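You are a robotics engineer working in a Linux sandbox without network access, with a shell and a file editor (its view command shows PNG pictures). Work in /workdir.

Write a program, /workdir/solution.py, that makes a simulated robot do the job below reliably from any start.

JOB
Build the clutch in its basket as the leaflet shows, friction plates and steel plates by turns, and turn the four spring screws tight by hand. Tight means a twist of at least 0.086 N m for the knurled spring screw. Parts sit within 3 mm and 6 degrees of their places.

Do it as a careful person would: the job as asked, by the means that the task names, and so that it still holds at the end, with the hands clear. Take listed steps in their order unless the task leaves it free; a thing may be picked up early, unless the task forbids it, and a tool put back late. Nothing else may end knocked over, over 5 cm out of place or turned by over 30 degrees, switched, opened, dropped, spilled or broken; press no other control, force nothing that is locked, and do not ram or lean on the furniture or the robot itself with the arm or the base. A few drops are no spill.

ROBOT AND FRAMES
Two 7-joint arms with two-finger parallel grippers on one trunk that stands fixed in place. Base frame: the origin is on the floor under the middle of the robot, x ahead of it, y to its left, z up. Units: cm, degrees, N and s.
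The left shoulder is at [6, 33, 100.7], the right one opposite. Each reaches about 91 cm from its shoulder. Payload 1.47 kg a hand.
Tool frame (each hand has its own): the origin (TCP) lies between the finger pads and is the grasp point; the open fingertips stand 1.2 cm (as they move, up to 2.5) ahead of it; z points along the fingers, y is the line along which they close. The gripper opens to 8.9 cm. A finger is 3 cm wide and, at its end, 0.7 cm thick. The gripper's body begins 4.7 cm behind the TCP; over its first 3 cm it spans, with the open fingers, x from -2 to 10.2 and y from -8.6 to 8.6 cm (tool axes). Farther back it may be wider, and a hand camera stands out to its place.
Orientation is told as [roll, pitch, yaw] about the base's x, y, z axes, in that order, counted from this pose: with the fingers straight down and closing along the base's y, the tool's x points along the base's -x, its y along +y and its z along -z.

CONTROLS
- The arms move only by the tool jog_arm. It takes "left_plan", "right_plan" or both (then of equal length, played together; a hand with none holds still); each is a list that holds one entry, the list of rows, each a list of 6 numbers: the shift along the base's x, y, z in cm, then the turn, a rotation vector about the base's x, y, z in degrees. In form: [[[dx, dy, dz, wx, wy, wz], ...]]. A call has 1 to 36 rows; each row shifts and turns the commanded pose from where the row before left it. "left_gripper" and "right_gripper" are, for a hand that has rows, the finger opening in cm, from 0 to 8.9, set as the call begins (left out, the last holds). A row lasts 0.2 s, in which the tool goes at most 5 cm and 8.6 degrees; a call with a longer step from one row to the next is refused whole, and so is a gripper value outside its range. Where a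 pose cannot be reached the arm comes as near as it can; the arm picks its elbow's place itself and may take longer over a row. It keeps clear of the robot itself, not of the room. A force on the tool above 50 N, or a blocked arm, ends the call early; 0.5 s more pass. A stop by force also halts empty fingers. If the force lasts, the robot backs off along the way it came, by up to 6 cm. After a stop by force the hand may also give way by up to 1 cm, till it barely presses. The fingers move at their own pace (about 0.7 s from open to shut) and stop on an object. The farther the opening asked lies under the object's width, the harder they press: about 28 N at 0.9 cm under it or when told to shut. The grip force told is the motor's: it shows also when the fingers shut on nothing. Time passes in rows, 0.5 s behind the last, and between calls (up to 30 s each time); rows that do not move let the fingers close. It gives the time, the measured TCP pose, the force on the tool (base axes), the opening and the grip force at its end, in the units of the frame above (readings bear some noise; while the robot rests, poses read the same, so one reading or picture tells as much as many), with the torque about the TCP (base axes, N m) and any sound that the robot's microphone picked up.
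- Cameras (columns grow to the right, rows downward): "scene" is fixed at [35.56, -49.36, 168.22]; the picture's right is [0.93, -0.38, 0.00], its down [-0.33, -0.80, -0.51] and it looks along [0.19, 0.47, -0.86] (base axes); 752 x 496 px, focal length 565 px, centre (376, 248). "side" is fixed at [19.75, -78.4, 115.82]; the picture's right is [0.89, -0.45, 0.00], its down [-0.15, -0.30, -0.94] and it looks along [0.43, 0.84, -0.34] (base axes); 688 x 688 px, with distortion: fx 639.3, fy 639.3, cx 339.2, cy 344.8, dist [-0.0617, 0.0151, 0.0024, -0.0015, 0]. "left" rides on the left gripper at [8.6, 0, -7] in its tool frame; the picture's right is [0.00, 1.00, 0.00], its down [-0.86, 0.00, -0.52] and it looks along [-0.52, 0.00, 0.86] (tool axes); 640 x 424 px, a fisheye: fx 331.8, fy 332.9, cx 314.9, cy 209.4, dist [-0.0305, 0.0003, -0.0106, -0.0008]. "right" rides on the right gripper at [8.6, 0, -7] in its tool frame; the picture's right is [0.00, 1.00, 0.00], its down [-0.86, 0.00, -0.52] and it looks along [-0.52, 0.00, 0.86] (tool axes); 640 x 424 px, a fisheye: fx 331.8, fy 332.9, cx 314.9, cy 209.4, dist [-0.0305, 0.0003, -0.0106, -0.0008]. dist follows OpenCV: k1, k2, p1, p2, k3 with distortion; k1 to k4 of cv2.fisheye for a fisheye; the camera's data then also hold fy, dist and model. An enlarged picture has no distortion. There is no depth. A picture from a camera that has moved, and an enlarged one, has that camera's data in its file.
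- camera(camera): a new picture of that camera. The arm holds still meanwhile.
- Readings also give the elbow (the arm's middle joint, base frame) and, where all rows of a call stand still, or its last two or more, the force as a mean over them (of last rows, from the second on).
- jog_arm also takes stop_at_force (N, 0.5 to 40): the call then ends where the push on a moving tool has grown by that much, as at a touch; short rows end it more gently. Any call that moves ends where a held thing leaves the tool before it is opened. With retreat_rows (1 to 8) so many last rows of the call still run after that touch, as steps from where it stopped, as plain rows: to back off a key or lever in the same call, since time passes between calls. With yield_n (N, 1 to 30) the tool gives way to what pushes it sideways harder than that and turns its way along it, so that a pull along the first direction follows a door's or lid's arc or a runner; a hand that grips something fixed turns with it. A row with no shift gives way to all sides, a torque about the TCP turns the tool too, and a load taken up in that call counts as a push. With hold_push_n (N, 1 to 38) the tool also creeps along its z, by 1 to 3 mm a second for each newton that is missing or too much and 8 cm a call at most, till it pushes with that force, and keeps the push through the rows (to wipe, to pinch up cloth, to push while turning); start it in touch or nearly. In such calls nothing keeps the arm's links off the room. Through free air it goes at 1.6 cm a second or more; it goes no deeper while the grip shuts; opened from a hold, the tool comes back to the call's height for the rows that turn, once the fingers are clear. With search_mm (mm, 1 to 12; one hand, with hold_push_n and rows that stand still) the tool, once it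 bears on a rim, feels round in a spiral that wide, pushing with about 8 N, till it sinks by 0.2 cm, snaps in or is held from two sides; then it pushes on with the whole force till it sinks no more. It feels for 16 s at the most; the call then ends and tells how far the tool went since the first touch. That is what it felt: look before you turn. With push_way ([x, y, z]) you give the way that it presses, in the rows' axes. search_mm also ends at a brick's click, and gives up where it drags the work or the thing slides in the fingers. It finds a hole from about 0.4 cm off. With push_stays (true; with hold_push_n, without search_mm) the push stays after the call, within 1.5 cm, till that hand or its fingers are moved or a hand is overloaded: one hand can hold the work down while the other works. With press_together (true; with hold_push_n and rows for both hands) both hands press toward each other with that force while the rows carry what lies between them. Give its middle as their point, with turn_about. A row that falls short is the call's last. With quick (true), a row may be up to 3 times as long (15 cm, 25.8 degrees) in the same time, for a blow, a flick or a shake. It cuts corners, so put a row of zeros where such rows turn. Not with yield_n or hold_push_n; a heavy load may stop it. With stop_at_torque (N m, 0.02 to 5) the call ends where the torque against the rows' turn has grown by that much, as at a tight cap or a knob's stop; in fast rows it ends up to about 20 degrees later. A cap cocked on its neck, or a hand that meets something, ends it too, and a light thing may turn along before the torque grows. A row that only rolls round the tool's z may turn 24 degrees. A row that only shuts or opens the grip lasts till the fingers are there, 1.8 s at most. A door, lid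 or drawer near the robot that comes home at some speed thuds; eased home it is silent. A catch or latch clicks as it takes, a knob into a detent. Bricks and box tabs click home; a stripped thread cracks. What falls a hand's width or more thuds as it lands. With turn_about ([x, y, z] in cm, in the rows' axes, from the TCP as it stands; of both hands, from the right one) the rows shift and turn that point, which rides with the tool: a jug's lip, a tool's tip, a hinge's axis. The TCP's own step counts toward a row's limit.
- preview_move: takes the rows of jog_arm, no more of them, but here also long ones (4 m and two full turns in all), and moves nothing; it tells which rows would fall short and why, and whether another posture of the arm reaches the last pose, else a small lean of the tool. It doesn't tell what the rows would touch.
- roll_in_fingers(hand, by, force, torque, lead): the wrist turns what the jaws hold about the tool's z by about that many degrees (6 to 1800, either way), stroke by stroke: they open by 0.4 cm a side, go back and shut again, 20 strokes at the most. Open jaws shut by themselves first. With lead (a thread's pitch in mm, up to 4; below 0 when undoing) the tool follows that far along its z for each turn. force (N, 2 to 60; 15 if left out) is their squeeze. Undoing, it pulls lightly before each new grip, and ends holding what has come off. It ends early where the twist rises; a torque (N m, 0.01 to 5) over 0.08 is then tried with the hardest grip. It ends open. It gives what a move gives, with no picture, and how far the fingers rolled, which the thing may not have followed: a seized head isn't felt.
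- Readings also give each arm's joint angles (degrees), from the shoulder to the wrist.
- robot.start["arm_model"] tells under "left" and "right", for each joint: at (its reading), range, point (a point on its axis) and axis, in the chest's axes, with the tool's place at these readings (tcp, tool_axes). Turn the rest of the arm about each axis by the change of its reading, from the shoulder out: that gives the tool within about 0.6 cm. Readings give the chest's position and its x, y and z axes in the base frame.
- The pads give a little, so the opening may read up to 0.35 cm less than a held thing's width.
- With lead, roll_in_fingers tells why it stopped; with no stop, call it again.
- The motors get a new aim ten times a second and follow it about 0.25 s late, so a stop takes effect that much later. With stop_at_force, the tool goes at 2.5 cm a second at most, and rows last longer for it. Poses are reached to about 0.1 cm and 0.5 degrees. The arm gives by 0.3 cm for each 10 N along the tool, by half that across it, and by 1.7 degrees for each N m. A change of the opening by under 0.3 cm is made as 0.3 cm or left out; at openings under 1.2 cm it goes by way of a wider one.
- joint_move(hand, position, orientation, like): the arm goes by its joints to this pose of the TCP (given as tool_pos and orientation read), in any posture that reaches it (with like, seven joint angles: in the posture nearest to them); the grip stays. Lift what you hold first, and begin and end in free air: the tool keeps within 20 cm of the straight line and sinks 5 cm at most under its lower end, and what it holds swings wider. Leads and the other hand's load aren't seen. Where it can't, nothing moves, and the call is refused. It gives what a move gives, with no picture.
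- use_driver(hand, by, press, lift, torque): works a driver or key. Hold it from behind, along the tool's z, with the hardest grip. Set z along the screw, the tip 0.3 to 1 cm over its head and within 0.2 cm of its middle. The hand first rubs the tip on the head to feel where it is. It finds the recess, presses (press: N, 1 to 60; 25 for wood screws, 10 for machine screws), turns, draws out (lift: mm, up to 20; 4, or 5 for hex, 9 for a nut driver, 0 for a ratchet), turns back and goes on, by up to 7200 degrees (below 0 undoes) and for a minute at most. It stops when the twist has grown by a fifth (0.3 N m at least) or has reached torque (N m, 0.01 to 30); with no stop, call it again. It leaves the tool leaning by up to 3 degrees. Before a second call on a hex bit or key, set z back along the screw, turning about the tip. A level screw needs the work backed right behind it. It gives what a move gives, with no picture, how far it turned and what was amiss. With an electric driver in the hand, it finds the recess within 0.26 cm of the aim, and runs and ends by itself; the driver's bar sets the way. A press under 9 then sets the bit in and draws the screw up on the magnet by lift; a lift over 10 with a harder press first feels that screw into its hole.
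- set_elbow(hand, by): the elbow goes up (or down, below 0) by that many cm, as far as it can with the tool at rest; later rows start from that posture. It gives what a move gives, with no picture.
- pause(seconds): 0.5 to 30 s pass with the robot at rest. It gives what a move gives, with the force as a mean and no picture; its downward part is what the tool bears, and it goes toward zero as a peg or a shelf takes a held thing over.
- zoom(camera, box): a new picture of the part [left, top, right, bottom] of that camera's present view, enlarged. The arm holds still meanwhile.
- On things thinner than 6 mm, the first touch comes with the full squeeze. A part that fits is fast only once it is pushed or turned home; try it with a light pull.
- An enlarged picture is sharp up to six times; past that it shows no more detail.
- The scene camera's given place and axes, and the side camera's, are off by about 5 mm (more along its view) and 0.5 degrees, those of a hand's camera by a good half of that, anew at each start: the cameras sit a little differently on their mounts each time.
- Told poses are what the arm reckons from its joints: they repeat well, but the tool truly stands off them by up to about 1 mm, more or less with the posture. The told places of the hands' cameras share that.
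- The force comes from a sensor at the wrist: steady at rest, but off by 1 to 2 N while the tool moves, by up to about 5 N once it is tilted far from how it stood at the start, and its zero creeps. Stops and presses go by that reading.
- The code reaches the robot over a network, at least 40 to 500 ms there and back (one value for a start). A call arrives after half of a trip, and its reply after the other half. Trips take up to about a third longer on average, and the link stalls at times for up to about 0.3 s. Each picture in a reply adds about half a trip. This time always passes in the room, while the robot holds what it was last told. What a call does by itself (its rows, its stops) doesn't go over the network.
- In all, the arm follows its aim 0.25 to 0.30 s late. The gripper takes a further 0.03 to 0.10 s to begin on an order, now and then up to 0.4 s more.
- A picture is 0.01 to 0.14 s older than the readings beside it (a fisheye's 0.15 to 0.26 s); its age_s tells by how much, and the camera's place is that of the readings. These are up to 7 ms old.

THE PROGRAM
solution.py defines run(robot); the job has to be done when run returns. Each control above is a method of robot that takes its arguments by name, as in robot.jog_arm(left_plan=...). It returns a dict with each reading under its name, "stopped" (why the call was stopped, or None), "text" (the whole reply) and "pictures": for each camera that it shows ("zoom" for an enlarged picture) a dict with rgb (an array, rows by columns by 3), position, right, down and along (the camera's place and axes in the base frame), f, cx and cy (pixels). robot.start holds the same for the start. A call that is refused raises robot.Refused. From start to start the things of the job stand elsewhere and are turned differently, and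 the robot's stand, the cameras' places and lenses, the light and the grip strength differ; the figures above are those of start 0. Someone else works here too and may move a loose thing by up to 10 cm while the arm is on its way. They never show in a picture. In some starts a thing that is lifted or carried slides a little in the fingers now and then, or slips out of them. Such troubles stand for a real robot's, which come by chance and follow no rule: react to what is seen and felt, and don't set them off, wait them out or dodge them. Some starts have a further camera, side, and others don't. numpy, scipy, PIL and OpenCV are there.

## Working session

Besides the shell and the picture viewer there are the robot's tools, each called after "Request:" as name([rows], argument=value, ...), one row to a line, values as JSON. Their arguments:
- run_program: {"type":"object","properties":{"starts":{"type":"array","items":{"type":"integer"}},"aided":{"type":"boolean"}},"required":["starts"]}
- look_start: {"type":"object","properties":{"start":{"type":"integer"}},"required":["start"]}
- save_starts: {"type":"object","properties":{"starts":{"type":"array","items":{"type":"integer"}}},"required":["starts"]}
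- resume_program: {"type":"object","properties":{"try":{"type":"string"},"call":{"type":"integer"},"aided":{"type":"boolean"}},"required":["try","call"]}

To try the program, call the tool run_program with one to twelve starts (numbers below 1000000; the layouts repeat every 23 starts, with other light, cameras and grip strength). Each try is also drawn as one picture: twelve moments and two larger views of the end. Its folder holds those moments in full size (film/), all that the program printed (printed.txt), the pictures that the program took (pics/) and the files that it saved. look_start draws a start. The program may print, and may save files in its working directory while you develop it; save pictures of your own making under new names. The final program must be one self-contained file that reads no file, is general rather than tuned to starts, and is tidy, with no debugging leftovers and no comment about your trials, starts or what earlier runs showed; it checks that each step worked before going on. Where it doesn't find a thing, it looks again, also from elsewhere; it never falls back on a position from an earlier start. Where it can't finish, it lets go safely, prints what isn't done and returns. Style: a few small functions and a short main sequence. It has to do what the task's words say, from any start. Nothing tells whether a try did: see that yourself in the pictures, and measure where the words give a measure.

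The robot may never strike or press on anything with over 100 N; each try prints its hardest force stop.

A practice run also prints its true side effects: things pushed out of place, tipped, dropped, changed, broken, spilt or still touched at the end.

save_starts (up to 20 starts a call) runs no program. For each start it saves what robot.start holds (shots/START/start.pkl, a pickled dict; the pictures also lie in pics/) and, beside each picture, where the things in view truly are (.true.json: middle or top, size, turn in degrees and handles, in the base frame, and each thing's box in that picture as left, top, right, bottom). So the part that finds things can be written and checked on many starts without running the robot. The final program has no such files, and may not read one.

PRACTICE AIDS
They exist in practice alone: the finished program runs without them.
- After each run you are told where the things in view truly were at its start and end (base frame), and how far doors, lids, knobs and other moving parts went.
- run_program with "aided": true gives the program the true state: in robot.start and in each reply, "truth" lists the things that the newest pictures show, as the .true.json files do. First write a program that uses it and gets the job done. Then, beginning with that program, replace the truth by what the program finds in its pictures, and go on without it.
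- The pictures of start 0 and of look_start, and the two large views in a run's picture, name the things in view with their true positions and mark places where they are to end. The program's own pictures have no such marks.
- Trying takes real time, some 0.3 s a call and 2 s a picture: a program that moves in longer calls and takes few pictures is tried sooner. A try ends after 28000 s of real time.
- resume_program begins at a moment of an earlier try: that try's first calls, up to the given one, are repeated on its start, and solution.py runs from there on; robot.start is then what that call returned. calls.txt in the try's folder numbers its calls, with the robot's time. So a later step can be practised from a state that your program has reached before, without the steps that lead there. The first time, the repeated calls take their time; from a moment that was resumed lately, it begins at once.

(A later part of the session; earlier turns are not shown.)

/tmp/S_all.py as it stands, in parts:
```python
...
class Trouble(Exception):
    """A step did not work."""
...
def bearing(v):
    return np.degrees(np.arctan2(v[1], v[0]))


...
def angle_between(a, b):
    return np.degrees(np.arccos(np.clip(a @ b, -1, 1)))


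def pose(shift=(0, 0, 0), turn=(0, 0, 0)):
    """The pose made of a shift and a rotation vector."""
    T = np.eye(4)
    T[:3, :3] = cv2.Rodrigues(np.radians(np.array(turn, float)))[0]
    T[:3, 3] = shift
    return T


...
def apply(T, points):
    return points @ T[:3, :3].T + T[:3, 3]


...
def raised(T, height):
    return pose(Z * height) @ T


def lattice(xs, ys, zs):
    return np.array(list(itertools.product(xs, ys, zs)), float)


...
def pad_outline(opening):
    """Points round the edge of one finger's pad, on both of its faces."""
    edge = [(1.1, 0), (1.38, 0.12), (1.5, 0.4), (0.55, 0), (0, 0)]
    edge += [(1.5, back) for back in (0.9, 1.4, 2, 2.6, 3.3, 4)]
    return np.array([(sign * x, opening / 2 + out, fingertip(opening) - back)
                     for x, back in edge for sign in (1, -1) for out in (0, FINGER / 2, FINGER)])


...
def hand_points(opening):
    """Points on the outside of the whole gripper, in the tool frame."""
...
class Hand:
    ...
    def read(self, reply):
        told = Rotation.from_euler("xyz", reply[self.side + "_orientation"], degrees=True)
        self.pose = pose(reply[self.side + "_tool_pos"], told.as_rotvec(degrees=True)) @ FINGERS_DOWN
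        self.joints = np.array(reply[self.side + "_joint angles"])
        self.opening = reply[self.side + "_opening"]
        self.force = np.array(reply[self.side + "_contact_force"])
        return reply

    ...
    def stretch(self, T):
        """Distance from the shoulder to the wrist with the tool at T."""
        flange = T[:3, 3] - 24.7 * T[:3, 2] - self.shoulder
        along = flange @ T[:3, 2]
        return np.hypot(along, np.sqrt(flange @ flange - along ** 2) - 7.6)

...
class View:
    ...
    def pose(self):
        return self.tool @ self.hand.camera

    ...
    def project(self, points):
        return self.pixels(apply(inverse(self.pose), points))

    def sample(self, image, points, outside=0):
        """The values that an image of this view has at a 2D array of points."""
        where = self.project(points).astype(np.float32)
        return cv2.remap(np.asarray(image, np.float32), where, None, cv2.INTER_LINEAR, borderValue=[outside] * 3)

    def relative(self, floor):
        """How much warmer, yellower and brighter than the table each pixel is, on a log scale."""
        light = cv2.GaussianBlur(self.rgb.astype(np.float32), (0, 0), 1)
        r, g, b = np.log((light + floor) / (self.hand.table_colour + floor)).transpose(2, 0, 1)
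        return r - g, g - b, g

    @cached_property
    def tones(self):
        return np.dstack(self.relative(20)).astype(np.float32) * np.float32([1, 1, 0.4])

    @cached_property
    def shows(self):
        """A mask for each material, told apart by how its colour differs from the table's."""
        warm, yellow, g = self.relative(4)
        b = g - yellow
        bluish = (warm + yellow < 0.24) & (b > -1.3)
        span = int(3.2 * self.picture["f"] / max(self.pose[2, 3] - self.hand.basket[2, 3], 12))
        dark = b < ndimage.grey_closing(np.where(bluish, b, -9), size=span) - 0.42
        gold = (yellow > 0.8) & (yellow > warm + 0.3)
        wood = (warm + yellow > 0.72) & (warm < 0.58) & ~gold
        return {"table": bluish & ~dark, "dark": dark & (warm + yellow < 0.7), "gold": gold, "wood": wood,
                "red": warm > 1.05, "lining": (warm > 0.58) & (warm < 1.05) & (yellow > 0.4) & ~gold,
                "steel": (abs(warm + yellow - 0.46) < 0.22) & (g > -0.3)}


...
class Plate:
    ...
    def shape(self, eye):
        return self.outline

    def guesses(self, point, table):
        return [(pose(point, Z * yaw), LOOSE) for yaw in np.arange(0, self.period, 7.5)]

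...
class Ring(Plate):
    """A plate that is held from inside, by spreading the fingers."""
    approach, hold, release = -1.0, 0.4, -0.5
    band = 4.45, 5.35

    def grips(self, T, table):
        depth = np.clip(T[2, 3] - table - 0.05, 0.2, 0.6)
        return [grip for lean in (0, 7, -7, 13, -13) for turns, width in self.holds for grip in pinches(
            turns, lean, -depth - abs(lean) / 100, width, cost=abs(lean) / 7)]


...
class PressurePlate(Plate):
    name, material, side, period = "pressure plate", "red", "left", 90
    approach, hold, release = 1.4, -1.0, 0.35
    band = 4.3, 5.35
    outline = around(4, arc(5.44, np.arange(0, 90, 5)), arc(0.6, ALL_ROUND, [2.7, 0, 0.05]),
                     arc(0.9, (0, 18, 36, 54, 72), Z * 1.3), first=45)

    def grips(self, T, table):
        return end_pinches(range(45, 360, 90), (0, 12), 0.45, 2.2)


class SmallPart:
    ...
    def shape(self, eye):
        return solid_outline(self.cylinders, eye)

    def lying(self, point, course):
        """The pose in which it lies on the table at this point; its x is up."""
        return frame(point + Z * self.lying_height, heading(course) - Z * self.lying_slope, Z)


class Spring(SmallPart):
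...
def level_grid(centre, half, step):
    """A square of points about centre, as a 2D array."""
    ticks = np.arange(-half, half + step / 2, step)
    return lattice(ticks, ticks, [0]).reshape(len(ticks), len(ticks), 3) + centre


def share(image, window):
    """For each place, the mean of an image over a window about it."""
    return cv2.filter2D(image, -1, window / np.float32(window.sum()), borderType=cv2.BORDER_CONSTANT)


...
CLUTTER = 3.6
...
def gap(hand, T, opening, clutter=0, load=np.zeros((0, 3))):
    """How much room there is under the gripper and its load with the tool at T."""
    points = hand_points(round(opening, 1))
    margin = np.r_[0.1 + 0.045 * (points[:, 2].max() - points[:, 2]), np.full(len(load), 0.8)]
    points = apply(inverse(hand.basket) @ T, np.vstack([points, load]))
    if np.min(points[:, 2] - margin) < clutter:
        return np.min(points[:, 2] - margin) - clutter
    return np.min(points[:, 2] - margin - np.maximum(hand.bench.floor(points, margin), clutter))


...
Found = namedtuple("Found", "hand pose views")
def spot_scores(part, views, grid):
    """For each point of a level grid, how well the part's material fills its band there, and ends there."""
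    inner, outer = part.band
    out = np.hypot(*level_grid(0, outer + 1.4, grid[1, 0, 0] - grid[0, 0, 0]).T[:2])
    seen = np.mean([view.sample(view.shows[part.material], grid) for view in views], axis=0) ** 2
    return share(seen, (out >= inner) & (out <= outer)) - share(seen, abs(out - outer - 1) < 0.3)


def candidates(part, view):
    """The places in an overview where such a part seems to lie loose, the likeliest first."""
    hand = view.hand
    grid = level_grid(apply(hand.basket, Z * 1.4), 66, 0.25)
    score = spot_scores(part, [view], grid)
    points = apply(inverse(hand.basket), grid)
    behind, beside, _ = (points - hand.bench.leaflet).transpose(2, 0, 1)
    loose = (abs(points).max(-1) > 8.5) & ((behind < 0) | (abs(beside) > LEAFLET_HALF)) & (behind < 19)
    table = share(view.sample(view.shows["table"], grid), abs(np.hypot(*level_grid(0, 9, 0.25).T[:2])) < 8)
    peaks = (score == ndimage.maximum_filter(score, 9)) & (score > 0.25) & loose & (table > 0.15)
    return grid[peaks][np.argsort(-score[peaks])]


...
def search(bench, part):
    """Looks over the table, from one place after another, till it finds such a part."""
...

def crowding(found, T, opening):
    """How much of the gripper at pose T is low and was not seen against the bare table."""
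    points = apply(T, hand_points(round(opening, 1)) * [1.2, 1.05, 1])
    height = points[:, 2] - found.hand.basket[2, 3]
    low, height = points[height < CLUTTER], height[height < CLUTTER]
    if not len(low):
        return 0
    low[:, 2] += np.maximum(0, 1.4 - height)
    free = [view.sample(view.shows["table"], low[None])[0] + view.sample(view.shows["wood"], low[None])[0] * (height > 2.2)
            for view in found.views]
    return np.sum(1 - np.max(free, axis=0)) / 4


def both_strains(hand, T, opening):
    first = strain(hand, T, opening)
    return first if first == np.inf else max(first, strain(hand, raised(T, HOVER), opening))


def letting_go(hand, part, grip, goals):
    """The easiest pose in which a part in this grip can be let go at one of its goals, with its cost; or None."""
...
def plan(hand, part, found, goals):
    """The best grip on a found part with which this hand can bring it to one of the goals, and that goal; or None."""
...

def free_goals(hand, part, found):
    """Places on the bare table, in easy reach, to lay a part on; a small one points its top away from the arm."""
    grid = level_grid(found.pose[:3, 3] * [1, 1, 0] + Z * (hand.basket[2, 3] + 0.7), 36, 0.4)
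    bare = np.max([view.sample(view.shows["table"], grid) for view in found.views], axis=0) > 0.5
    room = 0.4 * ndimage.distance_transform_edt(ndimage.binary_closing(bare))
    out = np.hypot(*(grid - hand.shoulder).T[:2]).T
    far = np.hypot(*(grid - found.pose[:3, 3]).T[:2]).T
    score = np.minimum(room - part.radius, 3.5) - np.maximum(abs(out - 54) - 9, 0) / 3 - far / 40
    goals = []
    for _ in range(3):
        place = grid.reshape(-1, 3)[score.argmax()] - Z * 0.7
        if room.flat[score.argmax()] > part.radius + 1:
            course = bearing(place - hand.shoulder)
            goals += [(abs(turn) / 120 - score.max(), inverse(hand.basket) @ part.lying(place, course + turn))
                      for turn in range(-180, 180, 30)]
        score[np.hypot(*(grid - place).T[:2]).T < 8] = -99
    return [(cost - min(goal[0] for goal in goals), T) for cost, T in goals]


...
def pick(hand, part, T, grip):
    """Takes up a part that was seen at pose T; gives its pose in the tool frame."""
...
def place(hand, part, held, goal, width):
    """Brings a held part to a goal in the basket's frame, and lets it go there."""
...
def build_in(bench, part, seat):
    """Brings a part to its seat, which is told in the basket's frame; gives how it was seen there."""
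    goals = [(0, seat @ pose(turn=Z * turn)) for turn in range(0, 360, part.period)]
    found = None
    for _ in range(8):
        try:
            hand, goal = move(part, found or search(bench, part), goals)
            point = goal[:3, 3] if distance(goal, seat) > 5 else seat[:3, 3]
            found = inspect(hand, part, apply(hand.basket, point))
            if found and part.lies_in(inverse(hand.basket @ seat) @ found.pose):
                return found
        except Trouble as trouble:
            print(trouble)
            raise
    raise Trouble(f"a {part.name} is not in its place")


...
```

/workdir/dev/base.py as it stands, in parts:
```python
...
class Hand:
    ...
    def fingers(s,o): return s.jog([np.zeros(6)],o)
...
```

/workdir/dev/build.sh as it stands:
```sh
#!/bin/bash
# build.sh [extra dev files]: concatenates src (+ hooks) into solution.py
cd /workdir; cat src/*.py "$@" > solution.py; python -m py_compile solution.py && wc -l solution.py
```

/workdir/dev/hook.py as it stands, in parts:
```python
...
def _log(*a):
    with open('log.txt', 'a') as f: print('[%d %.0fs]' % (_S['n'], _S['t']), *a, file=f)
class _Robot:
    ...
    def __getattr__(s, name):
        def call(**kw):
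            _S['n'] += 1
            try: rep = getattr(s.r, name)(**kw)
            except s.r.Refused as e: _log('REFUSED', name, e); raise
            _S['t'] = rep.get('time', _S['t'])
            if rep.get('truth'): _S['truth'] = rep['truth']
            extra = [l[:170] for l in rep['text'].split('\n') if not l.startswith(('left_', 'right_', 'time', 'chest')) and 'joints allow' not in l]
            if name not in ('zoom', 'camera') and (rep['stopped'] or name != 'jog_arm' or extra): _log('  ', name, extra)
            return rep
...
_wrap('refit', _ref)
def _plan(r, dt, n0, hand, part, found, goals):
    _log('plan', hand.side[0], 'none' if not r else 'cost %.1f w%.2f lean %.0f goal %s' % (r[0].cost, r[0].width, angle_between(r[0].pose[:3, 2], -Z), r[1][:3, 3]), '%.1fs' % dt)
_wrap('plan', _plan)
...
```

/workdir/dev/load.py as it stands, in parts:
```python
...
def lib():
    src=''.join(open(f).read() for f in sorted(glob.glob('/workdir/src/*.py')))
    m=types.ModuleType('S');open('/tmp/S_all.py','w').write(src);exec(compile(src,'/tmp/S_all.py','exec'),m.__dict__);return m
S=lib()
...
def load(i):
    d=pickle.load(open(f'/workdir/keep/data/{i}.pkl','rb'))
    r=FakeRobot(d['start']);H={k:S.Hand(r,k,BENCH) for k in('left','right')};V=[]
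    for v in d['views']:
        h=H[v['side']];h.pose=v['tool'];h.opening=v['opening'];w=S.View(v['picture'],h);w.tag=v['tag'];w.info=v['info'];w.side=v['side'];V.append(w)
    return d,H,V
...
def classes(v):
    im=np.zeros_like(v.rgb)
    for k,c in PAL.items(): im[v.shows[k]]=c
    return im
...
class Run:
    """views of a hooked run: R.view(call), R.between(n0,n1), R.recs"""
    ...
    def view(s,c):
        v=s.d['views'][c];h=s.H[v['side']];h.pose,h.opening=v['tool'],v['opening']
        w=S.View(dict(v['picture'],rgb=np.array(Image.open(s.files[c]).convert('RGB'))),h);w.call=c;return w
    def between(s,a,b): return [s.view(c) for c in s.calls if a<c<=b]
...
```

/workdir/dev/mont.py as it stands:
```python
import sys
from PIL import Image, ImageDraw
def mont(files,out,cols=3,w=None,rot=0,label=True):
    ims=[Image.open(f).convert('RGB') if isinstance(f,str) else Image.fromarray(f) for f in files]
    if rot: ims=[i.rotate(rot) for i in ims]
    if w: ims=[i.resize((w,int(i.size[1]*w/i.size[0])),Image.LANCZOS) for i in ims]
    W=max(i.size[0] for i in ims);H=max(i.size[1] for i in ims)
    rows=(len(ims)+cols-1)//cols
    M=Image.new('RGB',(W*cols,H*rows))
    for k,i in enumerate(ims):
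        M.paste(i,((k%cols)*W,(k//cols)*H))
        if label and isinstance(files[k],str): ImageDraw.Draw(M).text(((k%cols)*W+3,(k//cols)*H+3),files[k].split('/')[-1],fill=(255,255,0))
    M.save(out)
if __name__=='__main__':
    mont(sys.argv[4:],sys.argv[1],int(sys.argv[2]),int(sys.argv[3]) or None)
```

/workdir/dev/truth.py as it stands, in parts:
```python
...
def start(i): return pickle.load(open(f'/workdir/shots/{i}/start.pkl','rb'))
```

View /tmp/v/a.png

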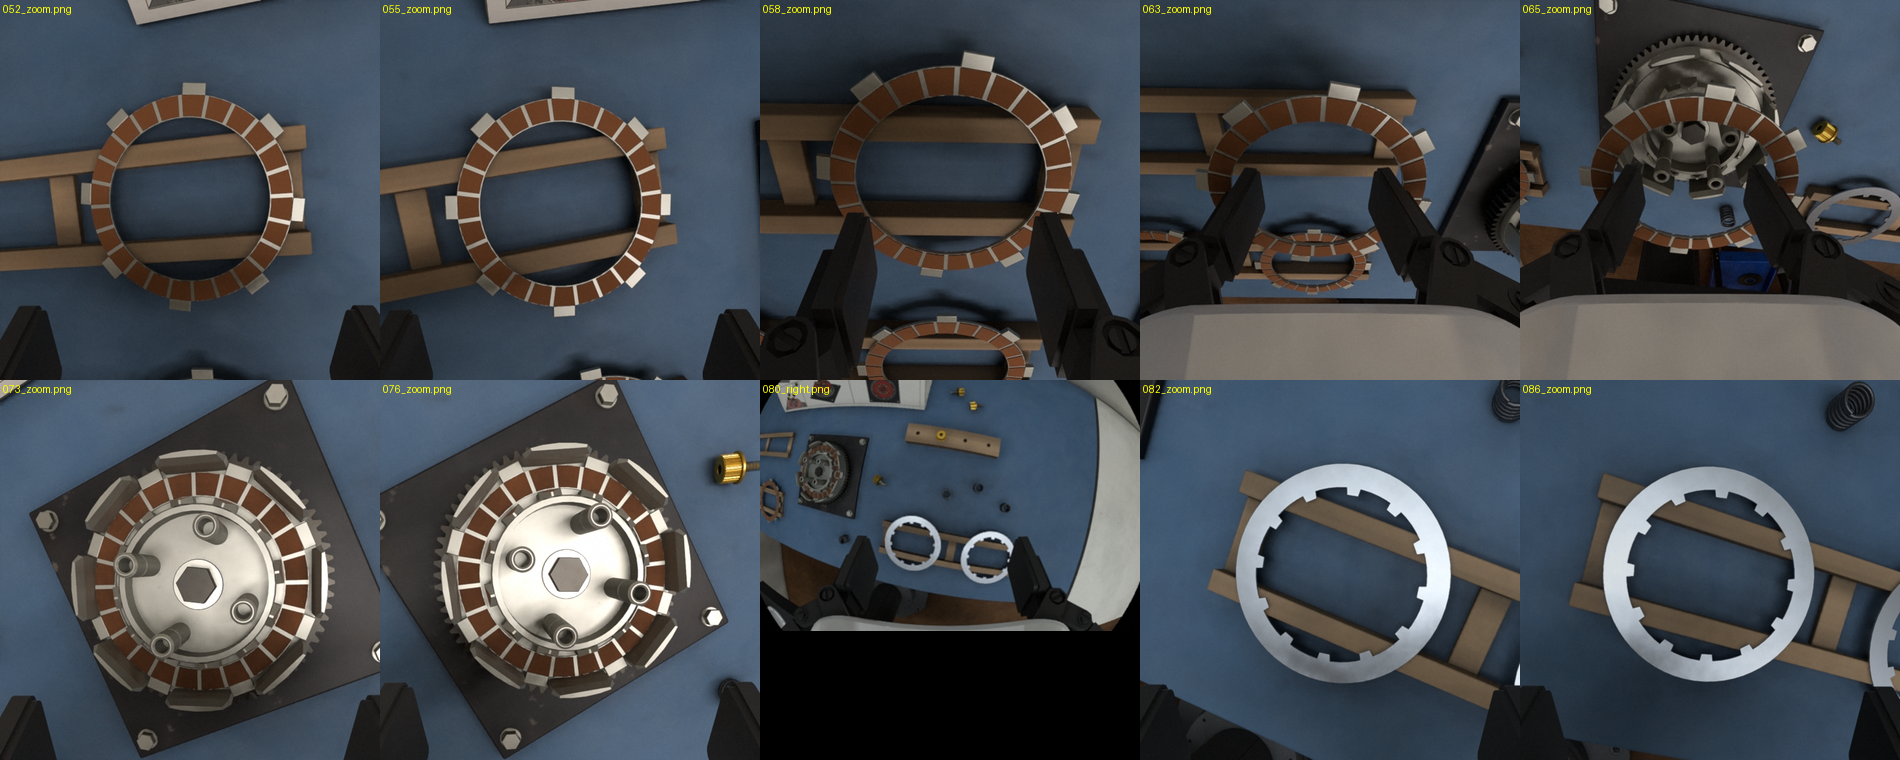

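```bash
cd /workdir/dev; python - <<'E'
from load import *
R=Run('018_start0');h=R.H['right']
rec=[r for r in R.recs if r[0]=='inspect'][-1];V=R.between(rec[1]-1,rec[2]);print([v.call for v in V])
f=S.Found(h,rec[5],V);p=S.STEEL
o=[]
for g in p.grips(f.pose,74):
    T=f.pose@g.pose;o.append((g.cost+S.crowding(f,T,g.width-1),g,T))
o.sort(key=lambda x:x[0])
for c,g,T in o[:10]:
    print('%.1f'%c,g.cost,'az %.0f'%S.bearing(T[:3,1]),'gap %.2f'%S.gap(h,T,g.width-1),S.both_strains(h,T,g.width-1),S.letting_go(h,p,g,[(0,S.pose(S.Z*4.06,S.Z*t)) for t in range(0,360,30)]) is not None)
for lean in (0,7,13):
  for z in (81,85.5,88): print(lean,z,'%.1f'%h.stretch(S.pose([64,4,z],S.Y*-lean)@S.FINGERS_DOWN),end='; ')
print()
for i in range(3):
  v=R.view(R.calls[[10,-3,-3][i]])
E
```

```text
[62, 64, 67]
7.8 0.0 az -95 gap 0.62 0.02342086007405077 False
7.8 0.0 az 85 gap 0.62 1.0965573016323034 False
9.2 1.0 az 85 gap 0.42 inf False
9.2 1.0 az -95 gap 0.42 0.017769084887609636 False
10.2 1.0 az -95 gap 0.42 0.0423656851267363 False
10.2 1.0 az 85 gap 0.42 1.0250421869289805 False
12.0 1.8571428571428572 az -95 gap 0.25 0.09887658821440433 False
12.0 1.8571428571428572 az 85 gap 0.25 0.9345411990911594 False
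12.2 1.8571428571428572 az 85 gap 0.25 inf False
12.2 1.8571428571428572 az -95 gap 0.25 0.01574869264214518 False
0 81 61.4; 0 85.5 61.9; 0 88 62.4; 7 81 58.9; 7 85.5 59.3; 7 88 59.7; 13 81 56.8; 13 85.5 57.2; 13 88 57.6; 
```

```bash
cd /workdir; cat > dev/sub.py <<'E'
def sub(p,a,b):
    p='/workdir/'+(p if '/' in p else __import__('glob').glob('/workdir/src/'+p+'_*.py')[0][9:])
    s=open(p).read();assert s.count(a)==1,(p,a,s.count(a));open(p,'w').write(s.replace(a,b))
def swap(p,name,text):
    """replace top-level def/class `name` by text"""
    import re
    p=__import__('glob').glob('/workdir/src/'+p+'_*.py')[0];s=open(p).read()
    m=re.search(r'^(def|class) '+name+r'\b.*?(?=^\S|\Z)',s,re.S|re.M) ;a=m.start();n=re.search(r'^\S',s[a+1:].split('\n',1)[1],re.M)
    b=len(s) if n is None else a+1+len(s[a+1:].split('\n',1)[0])+1+n.start()
    open(p,'w').write(s[:a]+(text.strip('\n')+'\n\n\n' if text.strip() else '')+s[b:])
E
cd dev; python - <<'E'
from sub import *
swap('i','crowding','''
def crowding(found, T, opening):
    """How much of the gripper at pose T is low, and over places that were not seen to be clear."""
    points = apply(T, hand_points(round(opening, 1)) * [1.2, 1.05, 1])
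    height = points[:, 2] - found.hand.basket[2, 3]
    if height.min() > CLUTTER:
        return 0
    under, height = (points + np.outer(1.4 - height, Z))[None, height < CLUTTER], height[height < CLUTTER]
    clear = [view.sample(view.shows["table"], under) + view.sample(view.shows["flat"], under) * (height > 2.2)
             for view in found.views]
    return np.sum((1 - np.max(clear, axis=0)) * np.where(height < 2.2, 0.3, 0.1))
''')
sub('c','''        return {"table": bluish & ~dark, "dark": dark & (warm + yellow < 0.7), "gold": gold, "wood": wood,
                "red": warm > 1.05, "lining": (warm > 0.58) & (warm < 1.05) & (yellow > 0.4) & ~gold,
                "steel": (abs(warm + yellow - 0.46) < 0.22) & (g > -0.3)}
''','''        lining = (warm > 0.58) & (warm < 1.05) & (yellow > 0.4) & ~gold
        steel = (abs(warm + yellow - 0.46) < 0.22) & (g > -0.3)
        return {"table": bluish & ~dark, "dark": dark & (warm + yellow < 0.7), "gold": gold, "red": warm > 1.05,
                "lining": lining, "steel": steel, "flat": wood | lining | steel}
''')
sub('c','''        span = int''','''        span = int''')
sub('g','np.r_[0.1 + 0.045 * (points[:, 2].max() - points[:, 2]), np.full','np.r_[np.maximum(0.1, 0.05 * (-points[:, 2])), np.full')
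sub('e','-1.0, 0.4, -0.5','-1.0, 0.4, -0.4')
sub('e','''    def guesses(self, point, table):
        return [(pose(point, Z * yaw)''','''    def lying(self, point, course):
        return pose(point + Z * self.thickness, Z * course)

    def guesses(self, point, table):
        return [(pose(point, Z * yaw)''')
sub('e','    band = 4.45, 5.35\n','    band, thickness = (4.45, 5.35), 0.3\n')
sub('e','    band = 4.3, 5.35\n','    band, thickness = (4.3, 5.35), 0.75\n')
sub('h','- share(seen, abs(out - outer - 1) < 0.3)','- 1.5 * share(seen, abs(out - outer - 1) < 0.3)')
sub('dev/load.py',"'wood':","'flat':")
E
python - <<'E'
from load import *
R=Run('018_start0');h=R.H['right']
rec=[r for r in R.recs if r[0]=='inspect'][-1];V=R.between(rec[1]-1,rec[2])
f=S.Found(h,rec[5],V);p=S.STEEL
print([(round(S.bearing((f.pose@g.pose)[:3,1])),round(float(S.crowding(f,f.pose@g.pose,g.width-1)),1)) for g in p.grips(f.pose,74)[:24]])
print(S.plan(h,p,f,[(0,S.pose(S.Z*4.06,S.Z*t)) for t in range(0,360,30)]))
print(S.candidates(p,V[0]),S.candidates(S.SPRING,V[0]),S.candidates(S.SCREW,V[0]))
v=R.view(33);print(S.candidates(S.FRICTION,v),S.candidates(S.PRESSURE,v))
from mont import mont
mont([v.rgb,classes(v),V[0].rgb,classes(V[0])],'/tmp/v/a.png',2)
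E
```

```text
[(100, 11.1), (130, 13.6), (160, 18.7), (-170, 19.4), (-140, 13.3), (-110, 12.6), (-80, 11.1), (-50, 13.6), (-20, 18.7), (10, 19.4), (40, 13.3), (70, 12.6), (115, 11.8), (145, 11.3), (175, 15.5), (-155, 15.3), (-125, 11.0), (-95, 6.0), (-65, 11.8), (-35, 11.3), (-5, 15.5), (25, 15.3), (55, 11.0), (85, 6.0)]
(Grip(cost=0.0, pose=array([[ 0.97, -0.26, -0.  ,  0.  ],
       [-0.26, -0.97,  0.  , -0.  ],
       [-0.  ,  0.  , -1.  ,  1.39],
       [ 0.  ,  0.  ,  0.  ,  1.  ]]), width=6.5), array([[ 0.87, -0.5 ,  0.  ,  0.  ],
       [ 0.5 ,  0.87,  0.  ,  0.  ],
       [ 0.  ,  0.  ,  1.  ,  5.66],
       [ 0.  ,  0.  ,  0.  ,  1.  ]]))
[[ 53.49 -17.52  75.44]
 [ 53.24 -32.27  75.44]] [[ 51.24  -3.02  75.44]
 [ 63.49 -33.52  75.44]
 [ 51.99  -7.27  75.44]
 [ 57.99 -38.77  75.44]
 [ 66.24 -27.52  75.44]
 [ 53.24  28.48  75.44]
 [ 58.24  19.98  75.44]
 [ 63.99 -22.27  75.44]
 [ 63.99 -22.02  75.44]
 [ 57.74  25.48  75.44]
 [ 81.74  45.48  75.44]
 [ 49.99  25.23  75.44]
 [ 59.49  22.73  75.44]
 [ 84.24 -20.27  75.44]
 [ 70.74  29.98  75.44]
 [ 85.49  44.23  75.44]
 [ 71.99  17.98  75.44]
 [ 71.49  -5.02  75.44]
 [ 71.49  -4.77  75.44]
 [ 46.74 -10.77  75.44]
 [ 46.74 -11.02  75.44]
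 [ 68.49  29.98  75.44]
 [ 67.24  17.98  75.44]
 [ 49.74 -17.02  75.44]
 [ 52.99  17.98  75.44]] [[ 74.49 -19.27  75.44]
 [ 84.99 -21.02  75.44]
 [ 64.49  -8.77  75.44]
 [ 64.24  -8.77  75.44]
 [ 64.49  -8.52  75.44]
 [ 82.24 -24.02  75.44]]
[[69.53 25.   75.37]
 [54.03 40.5  75.37]
 [54.03 25.   75.37]] [[65.53 47.   75.37]]
```

View /tmp/v/a.png

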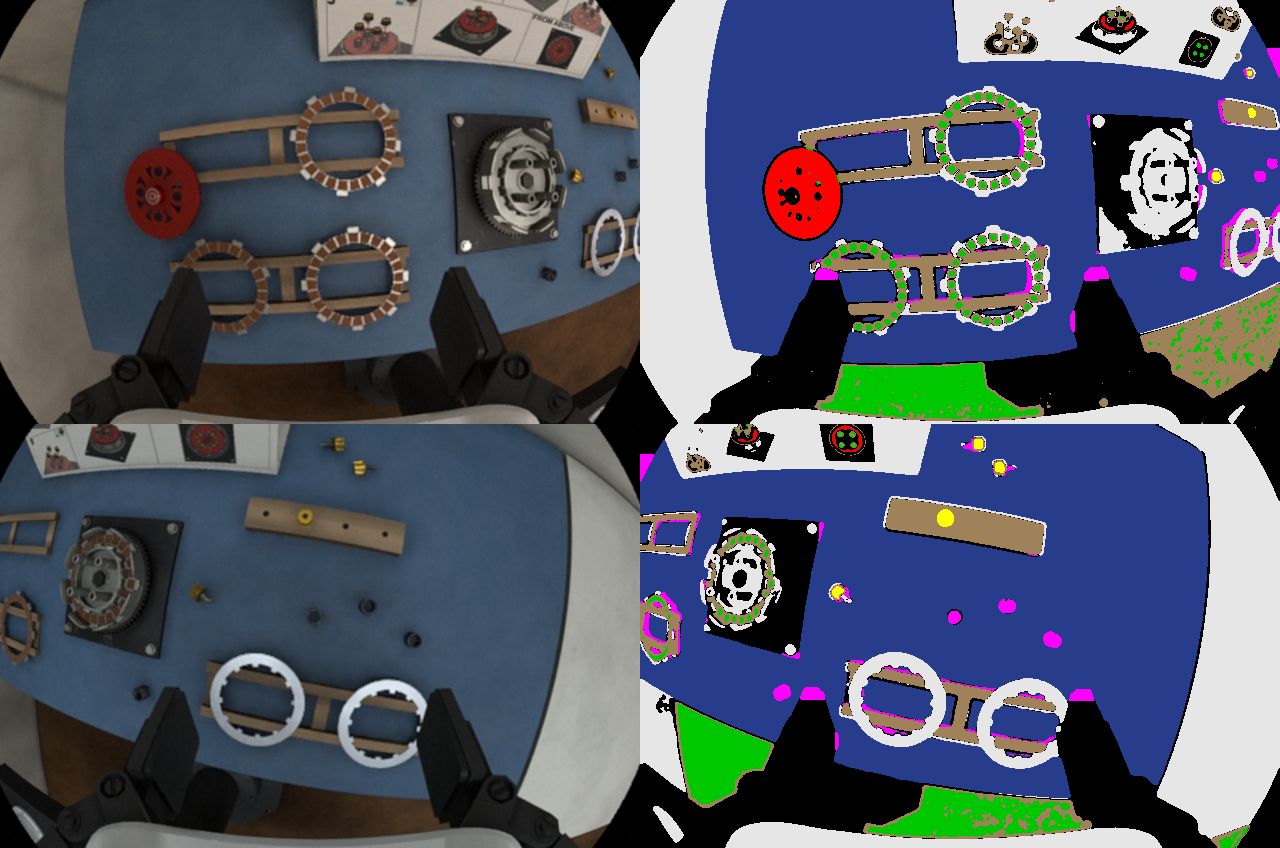

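```bash
cd /workdir/dev; python - <<'E'
from sub import *
sub('c','''    @cached_property
    def shows(self):''','''    def fingers(self):
        """A mask of the hand's own fingers."""
        mask = np.zeros(self.rgb.shape[:2], np.uint8)
        for sign in (1, -1):
            pad = np.vstack([pad_outline(self.opening) + shift for shift in lattice((-0.2, 0.2), (-0.2, 0.7), [0.2])])
            corners = self.project(apply(self.tool, pad * [1, sign, 1])).astype(np.int32)
            cv2.fillConvexPoly(mask, cv2.convexHull(corners), 1)
        return mask > 0

    @cached_property
    def shows(self):''')
sub('c','''"dark": dark & (warm + yellow < 0.7), "gold": gold, "red": warm > 1.05,
                "lining"''','''"dark": dark & (warm + yellow < 0.7) & ~self.fingers(),
                "gold": gold, "red": warm > 1.05, "lining"''')
sub('h','    score = spot_scores(part, [view], grid)\n','    score = ndimage.gaussian_filter(spot_scores(part, [view], grid), 1)\n')
sub('h','''    table = share(view.sample(view.shows["table"], grid), abs(np.hypot(*level_grid(0, 9, 0.25).T[:2])) < 8)
    peaks = (score == ndimage.maximum_filter(score, 9)) & (score > 0.25) & loose & (table > 0.15)
''','''    near = np.hypot(*(grid - view.pose[:3, 3]).T[:2]).T < 40
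    peaks = (score == ndimage.maximum_filter(score, 9)) & (score > 0.22) & loose & near
''')
swap('i','letting_go','''
def letting_go(hand, part, grip, goals, limit):
    """The cheapest of the goals at which a part in this grip can be let go: its cost, and the part's pose then."""
    best, opening = (limit, None), grip.width + part.release
    for cost, goal in goals:
        T = hand.basket @ goal @ grip.pose
        if cost < best[0] and hand.stretch(T) < 64 and gap(hand, raised(T, part.drop), opening) >= 0:
            drop = next(drop for drop in np.linspace(0, part.drop, 16) if gap(hand, raised(T, drop), opening) >= 0)
            cost += drop + both_strains(hand, raised(T, drop), opening)
            best = min(best, (cost, raised(goal, drop)), key=lambda option: option[0])
    return best
''')
swap('i','plan','''
def plan(part, found, goals):
    """The cheapest way to take a found part to one of the goals: a hand, its grip and the pose to let go in."""
    options, best = [], (np.inf, None)
    for hand, grip in itertools.product(found.hand.bench.hands, part.grips(found.pose, found.hand.basket[2, 3])):
        T, opening = found.pose @ grip.pose, grip.width + part.approach
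        if T[2, 2] < -0.55 and hand.stretch(T) < 64 and gap(hand, raised(T, 0.1), opening) >= 0:
            options.append((grip.cost + crowding(found, T, opening) + 2 * (hand is not found.hand), hand, grip))
    for cost, hand, grip in sorted(options, key=lambda option: option[0])[:150]:
        if cost < best[0]:
            cost += both_strains(hand, raised(found.pose @ grip.pose, 0.1), grip.width + part.approach)
        if cost < best[0]:
            more, goal = letting_go(hand, part, grip, goals, best[0] - cost)
            best = best if goal is None else (cost + more, (hand, grip, goal))
    if best[1] is None:
        raise Trouble(f"the {part.name} lies where it can't be gripped")
    return best[1]
''')
swap('i','move','''
def move(part, found, seats):
    """Takes a part to one of its seats or, where no good grip allows that, to a handier place; tells who did, and where."""
    hand, grip, goal = plan(part, found, [(0, seat) for seat in seats] + free_goals(part, found))
    place(hand, part, pick(hand, part, found.pose, grip), goal, grip.width)
    return hand, goal
''')
sub('i','def free_goals(hand, part, found):','def free_goals(part, found):')
sub('i','''    grid = level_grid(found.pose[:3, 3] * [1, 1, 0]''','''    hand = found.hand
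    grid = level_grid(found.pose[:3, 3] * [1, 1, 0]''')
sub('i','return [(cost - min(goal[0] for goal in goals), T) for cost, T in goals]','return [(8 + cost - min(goal[0] for goal in goals), T) for cost, T in goals]')
sub('j','''    goals = [(0, seat @ pose(turn=Z * turn)) for turn in range(0, 360, part.period)]''','''    goals = [seat @ pose(turn=Z * turn) for turn in range(0, 360, part.period)]''')
sub('dev/hook.py','''def _plan(r, dt, n0, hand, part, found, goals):
    _log('plan', hand.side[0], 'none' if not r else 'cost %.1f w%.2f lean %.0f goal %s' % (r[0].cost, r[0].width, angle_between(r[0].pose[:3, 2], -Z), r[1][:3, 3]), '%.1fs' % dt)''','''def _plan(r, dt, n0, part, found, goals):
    _log('plan', r[0].side[0], 'cost %.1f crowd %.1f w%.2f lean %.0f goal %s' % (r[1].cost, crowding(found, found.pose @ r[1].pose, r[1].width + part.approach), r[1].width, angle_between(r[1].pose[:3, 2], -Z), r[2][:3, 3]), '%.1fs' % dt)''')
sub('dev/hook.py',"if name not in ('zoom', 'camera') and","if name not in ('zoom', 'camera', 'set_elbow') and")
E
python - <<'E'
from load import *
R=Run('018_start0');v=R.view(62)
print(S.candidates(S.SPRING,v)[:,:2],S.candidates(S.SCREW,v)[:,:2])
E
cd ..; dev/build.sh dev/hook.py
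```

```text
[[ 63.49 -33.52]
 [ 66.24 -27.52]
 [ 63.99 -22.27]
 [ 50.99  -2.27]
 [ 84.24 -20.27]
 [ 71.49  -4.77]
 [ 67.24  17.73]
 [ 49.74 -17.27]] [[ 74.49 -19.27]
 [ 84.99 -21.27]
 [ 82.24 -24.02]
 [ 64.49  -8.52]]
1012 solution.py
```

Request:
run_program(starts=[0], aided=true)

```text
start 0: the program ran to its end; ended at 241 s after 104 calls; force stops 0; side effects: none; picture: runs/019_start0/film.png
truly, at the start (base frame, cm): brown friction plate middle [54.0, 25.2, 75.5], turned -90.0 degrees; plain steel plate middle [53.5, -17.6, 75.5], turned -80.0 degrees; brown friction plate middle [54.0, 40.6, 75.5], turned -72.0 degrees; plain steel plate middle [53.4, -32.6, 75.5], turned -58.0 degrees; brown friction plate middle [69.5, 25.2, 75.5], turned -54.0 degrees; red pressure plate middle [65.3, 47.3, 75.9], turned 125.0 degrees; clutch spring middle [50.9, -2.7, 75.1], turned -34.0 degrees; clutch spring middle [64.1, -22.2, 75.1], turned 165.0 degrees; clutch spring middle [66.3, -27.8, 75.1], turned 68.0 degrees; clutch spring middle [63.6, -33.6, 75.1], turned -62.0 degrees; knurled spring screw middle [64.0, -9.2, 75.0], turned 67.0 degrees; knurled spring screw middle [74.3, -19.3, 76.0], turned -89.0 degrees; knurled spring screw middle [82.6, -24.8, 75.0], turned 51.0 degrees; knurled spring screw middle [84.9, -20.3, 75.0], turned -17.0 degrees; wooden plate rest middle [53.4, -25.1, 74.7], turned -91.0 degrees; wooden plate rest middle [54.0, 32.9, 74.7], turned -90.0 degrees
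truly, at the end (base frame, cm): brown friction plate middle [54.0, 25.2, 75.5], turned -90.0 degrees; plain steel plate middle [64.0, 4.0, 78.0], turned -60.0 degrees; brown friction plate middle [54.0, 40.6, 75.5], turned -72.0 degrees; plain steel plate middle [64.0, 4.0, 78.1], turned -60.0 degrees; brown friction plate middle [64.0, 4.0, 77.7], turned -44.0 degrees; red pressure plate middle [65.3, 47.3, 75.9], turned 125.0 degrees; clutch spring middle [50.9, -2.7, 75.1], turned -34.0 degrees; clutch spring middle [64.1, -22.2, 75.1], turned 165.0 degrees; clutch spring middle [66.3, -27.8, 75.1], turned 68.0 degrees; clutch spring middle [63.6, -33.6, 75.1], turned -62.0 degrees; knurled spring screw middle [64.0, -9.2, 75.0], turned 67.0 degrees; knurled spring screw middle [74.3, -19.3, 76.0], turned -89.0 degrees; knurled spring screw middle [82.6, -24.8, 75.0], turned 51.0 degrees; knurled spring screw middle [84.9, -20.3, 75.0], turned -17.0 degrees; leaflet middle [89.1, 6.4, 87.3], turned -89.0 degrees; drilled screw block middle [74.3, -21.5, 75.1], turned -89.0 degrees
the steel plate lies where it can't be gripped
eat in seats] + free_goals(part, found))
                       ~~~~^^^^^^^^^^^^^^^^^^^^^^^^^^^^^^^^^^^^^^^^^^^^^^^^^^^^^^^^^^^^^^^^^^^^^^
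  File "solution.py", line 981, in g
    try: r = f(*a, **k)
             ~^^^^^^^^^
  File "solution.py", line 805, in plan
    raise Trouble(f"the {part.name} lies where it can't be gripped")
<run_path>.Trouble: the steel plate lies where it can't be gripped
```

```bash
cd /workdir; cut -c1-170 runs/019_start0/log.txt | sed -n 11,32p; cd dev; python - <<'E'
from load import *
from mont import mont
R=Run('019_start0');ims=[]
for rec in [r for r in R.recs if r[0]=='inspect' and abs(r[4][1]-4)<1][:2]:
    V=R.between(rec[1],rec[2]);ims+=[V[0].rgb,V[1].rgb,classes(V[0]),classes(V[1])]
mont(ims,'/tmp/v/a.png',4,470)
E
```

```text
[55 138s] inspect l friction plate q0.77 [64.01  4.03 77.7 ] tilt 0 err [ 0.01  0.03 -0.  ] true tilt 0 0.7s
[58 147s] candidates steel plate [[54.0, -17.0], [53.0, -32.0]]
[62 155s] inspect r steel plate q0.99 [ 53.55 -17.54  75.39] tilt 0 err [ 0.05  0.06 -0.11] true tilt 0 0.8s
[62 155s] plan r cost 0.0 crowd 6.0 w6.50 lean 0 goal [0.   0.   5.67] 0.6s
[65 161s]   refit q0.96 moved [-0.05  0.01 -0.   -0.19  0.07 -0.03] [ 53.5  -17.53  75.38] tilt 0 err [ 0.    0.07 -0.12] true tilt 0
[66 166s]   lower off 0.09 F [-0.1 -0.3  0. ] j [ -2.  25.  20. 122. -15.  35.  33.]
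[69 170s]   refit q0.76 moved [-0.02 -0.04  0.19 -0.11  0.02  0.08] [ 53.53 -17.51  80.01] tilt 0 err [-0.07 -0.01 -0.09] true tilt 0
[72 175s]   refit q0.72 moved [-0.   -0.01 -0.01  0.    0.24 -0.04] [63.96  4.02 84.04] tilt 0 err [-0.04  0.02 -0.06] true tilt 0
[74 181s]   lower off 0.07 F [-0.2 -0.4 -0.4] j [27. 55. 10. 61. -9. 64. 22.]
[81 192s] inspect r steel plate q0.30 ('NONE at', array([64.02,  4.01, 77.99])) 0.7s
[83 196s] candidates steel plate [[53.0, -32.0]]
[87 205s] inspect r steel plate q1.00 [ 53.39 -32.53  75.38] tilt 0 err [-0.01  0.07 -0.12] true tilt 0 0.7s
[87 205s] plan r cost 0.0 crowd 7.5 w6.56 lean 0 goal [0.   0.   5.67] 0.3s
[89 210s]   refit q0.96 moved [-0.07 -0.02 -0.02 -0.19  0.11  0.02] [ 53.32 -32.55  75.35] tilt 0 err [-0.08  0.05 -0.15] true tilt 0
[90 214s]   lower off 0.14 F [-0.8 -0.4  2.8] j [-11.  20.  11. 128.  -7.  32.   4.]
[93 218s]   refit q0.78 moved [-0.    0.03  0.01 -0.13  0.1   0.09] [ 53.32 -32.47  79.83] tilt 0 err [-0.08  0.03 -0.07] true tilt 0
[95 222s]   refit q0.76 moved [-0.    0.   -0.   -0.23 -0.11  0.05] [64.    4.03 84.04] tilt 0 err [-0.    0.03 -0.06] true tilt 0
[97 229s]   lower off 0.03 F [-0.3 -0.1 -0.1] j [ 25.  55.  13.  61. -11.  65.  38.]
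[104 241s] inspect r steel plate q0.52 [64.3   4.21 78.12] tilt 11 err [0.3  0.21 0.02] true tilt 0 0.7s
[104 241s] plan TROUBLE the steel plate lies where it can't be gripped
[104 241s] Traceback (most recent call last):
  File "solution.py", line 1010, in run
```

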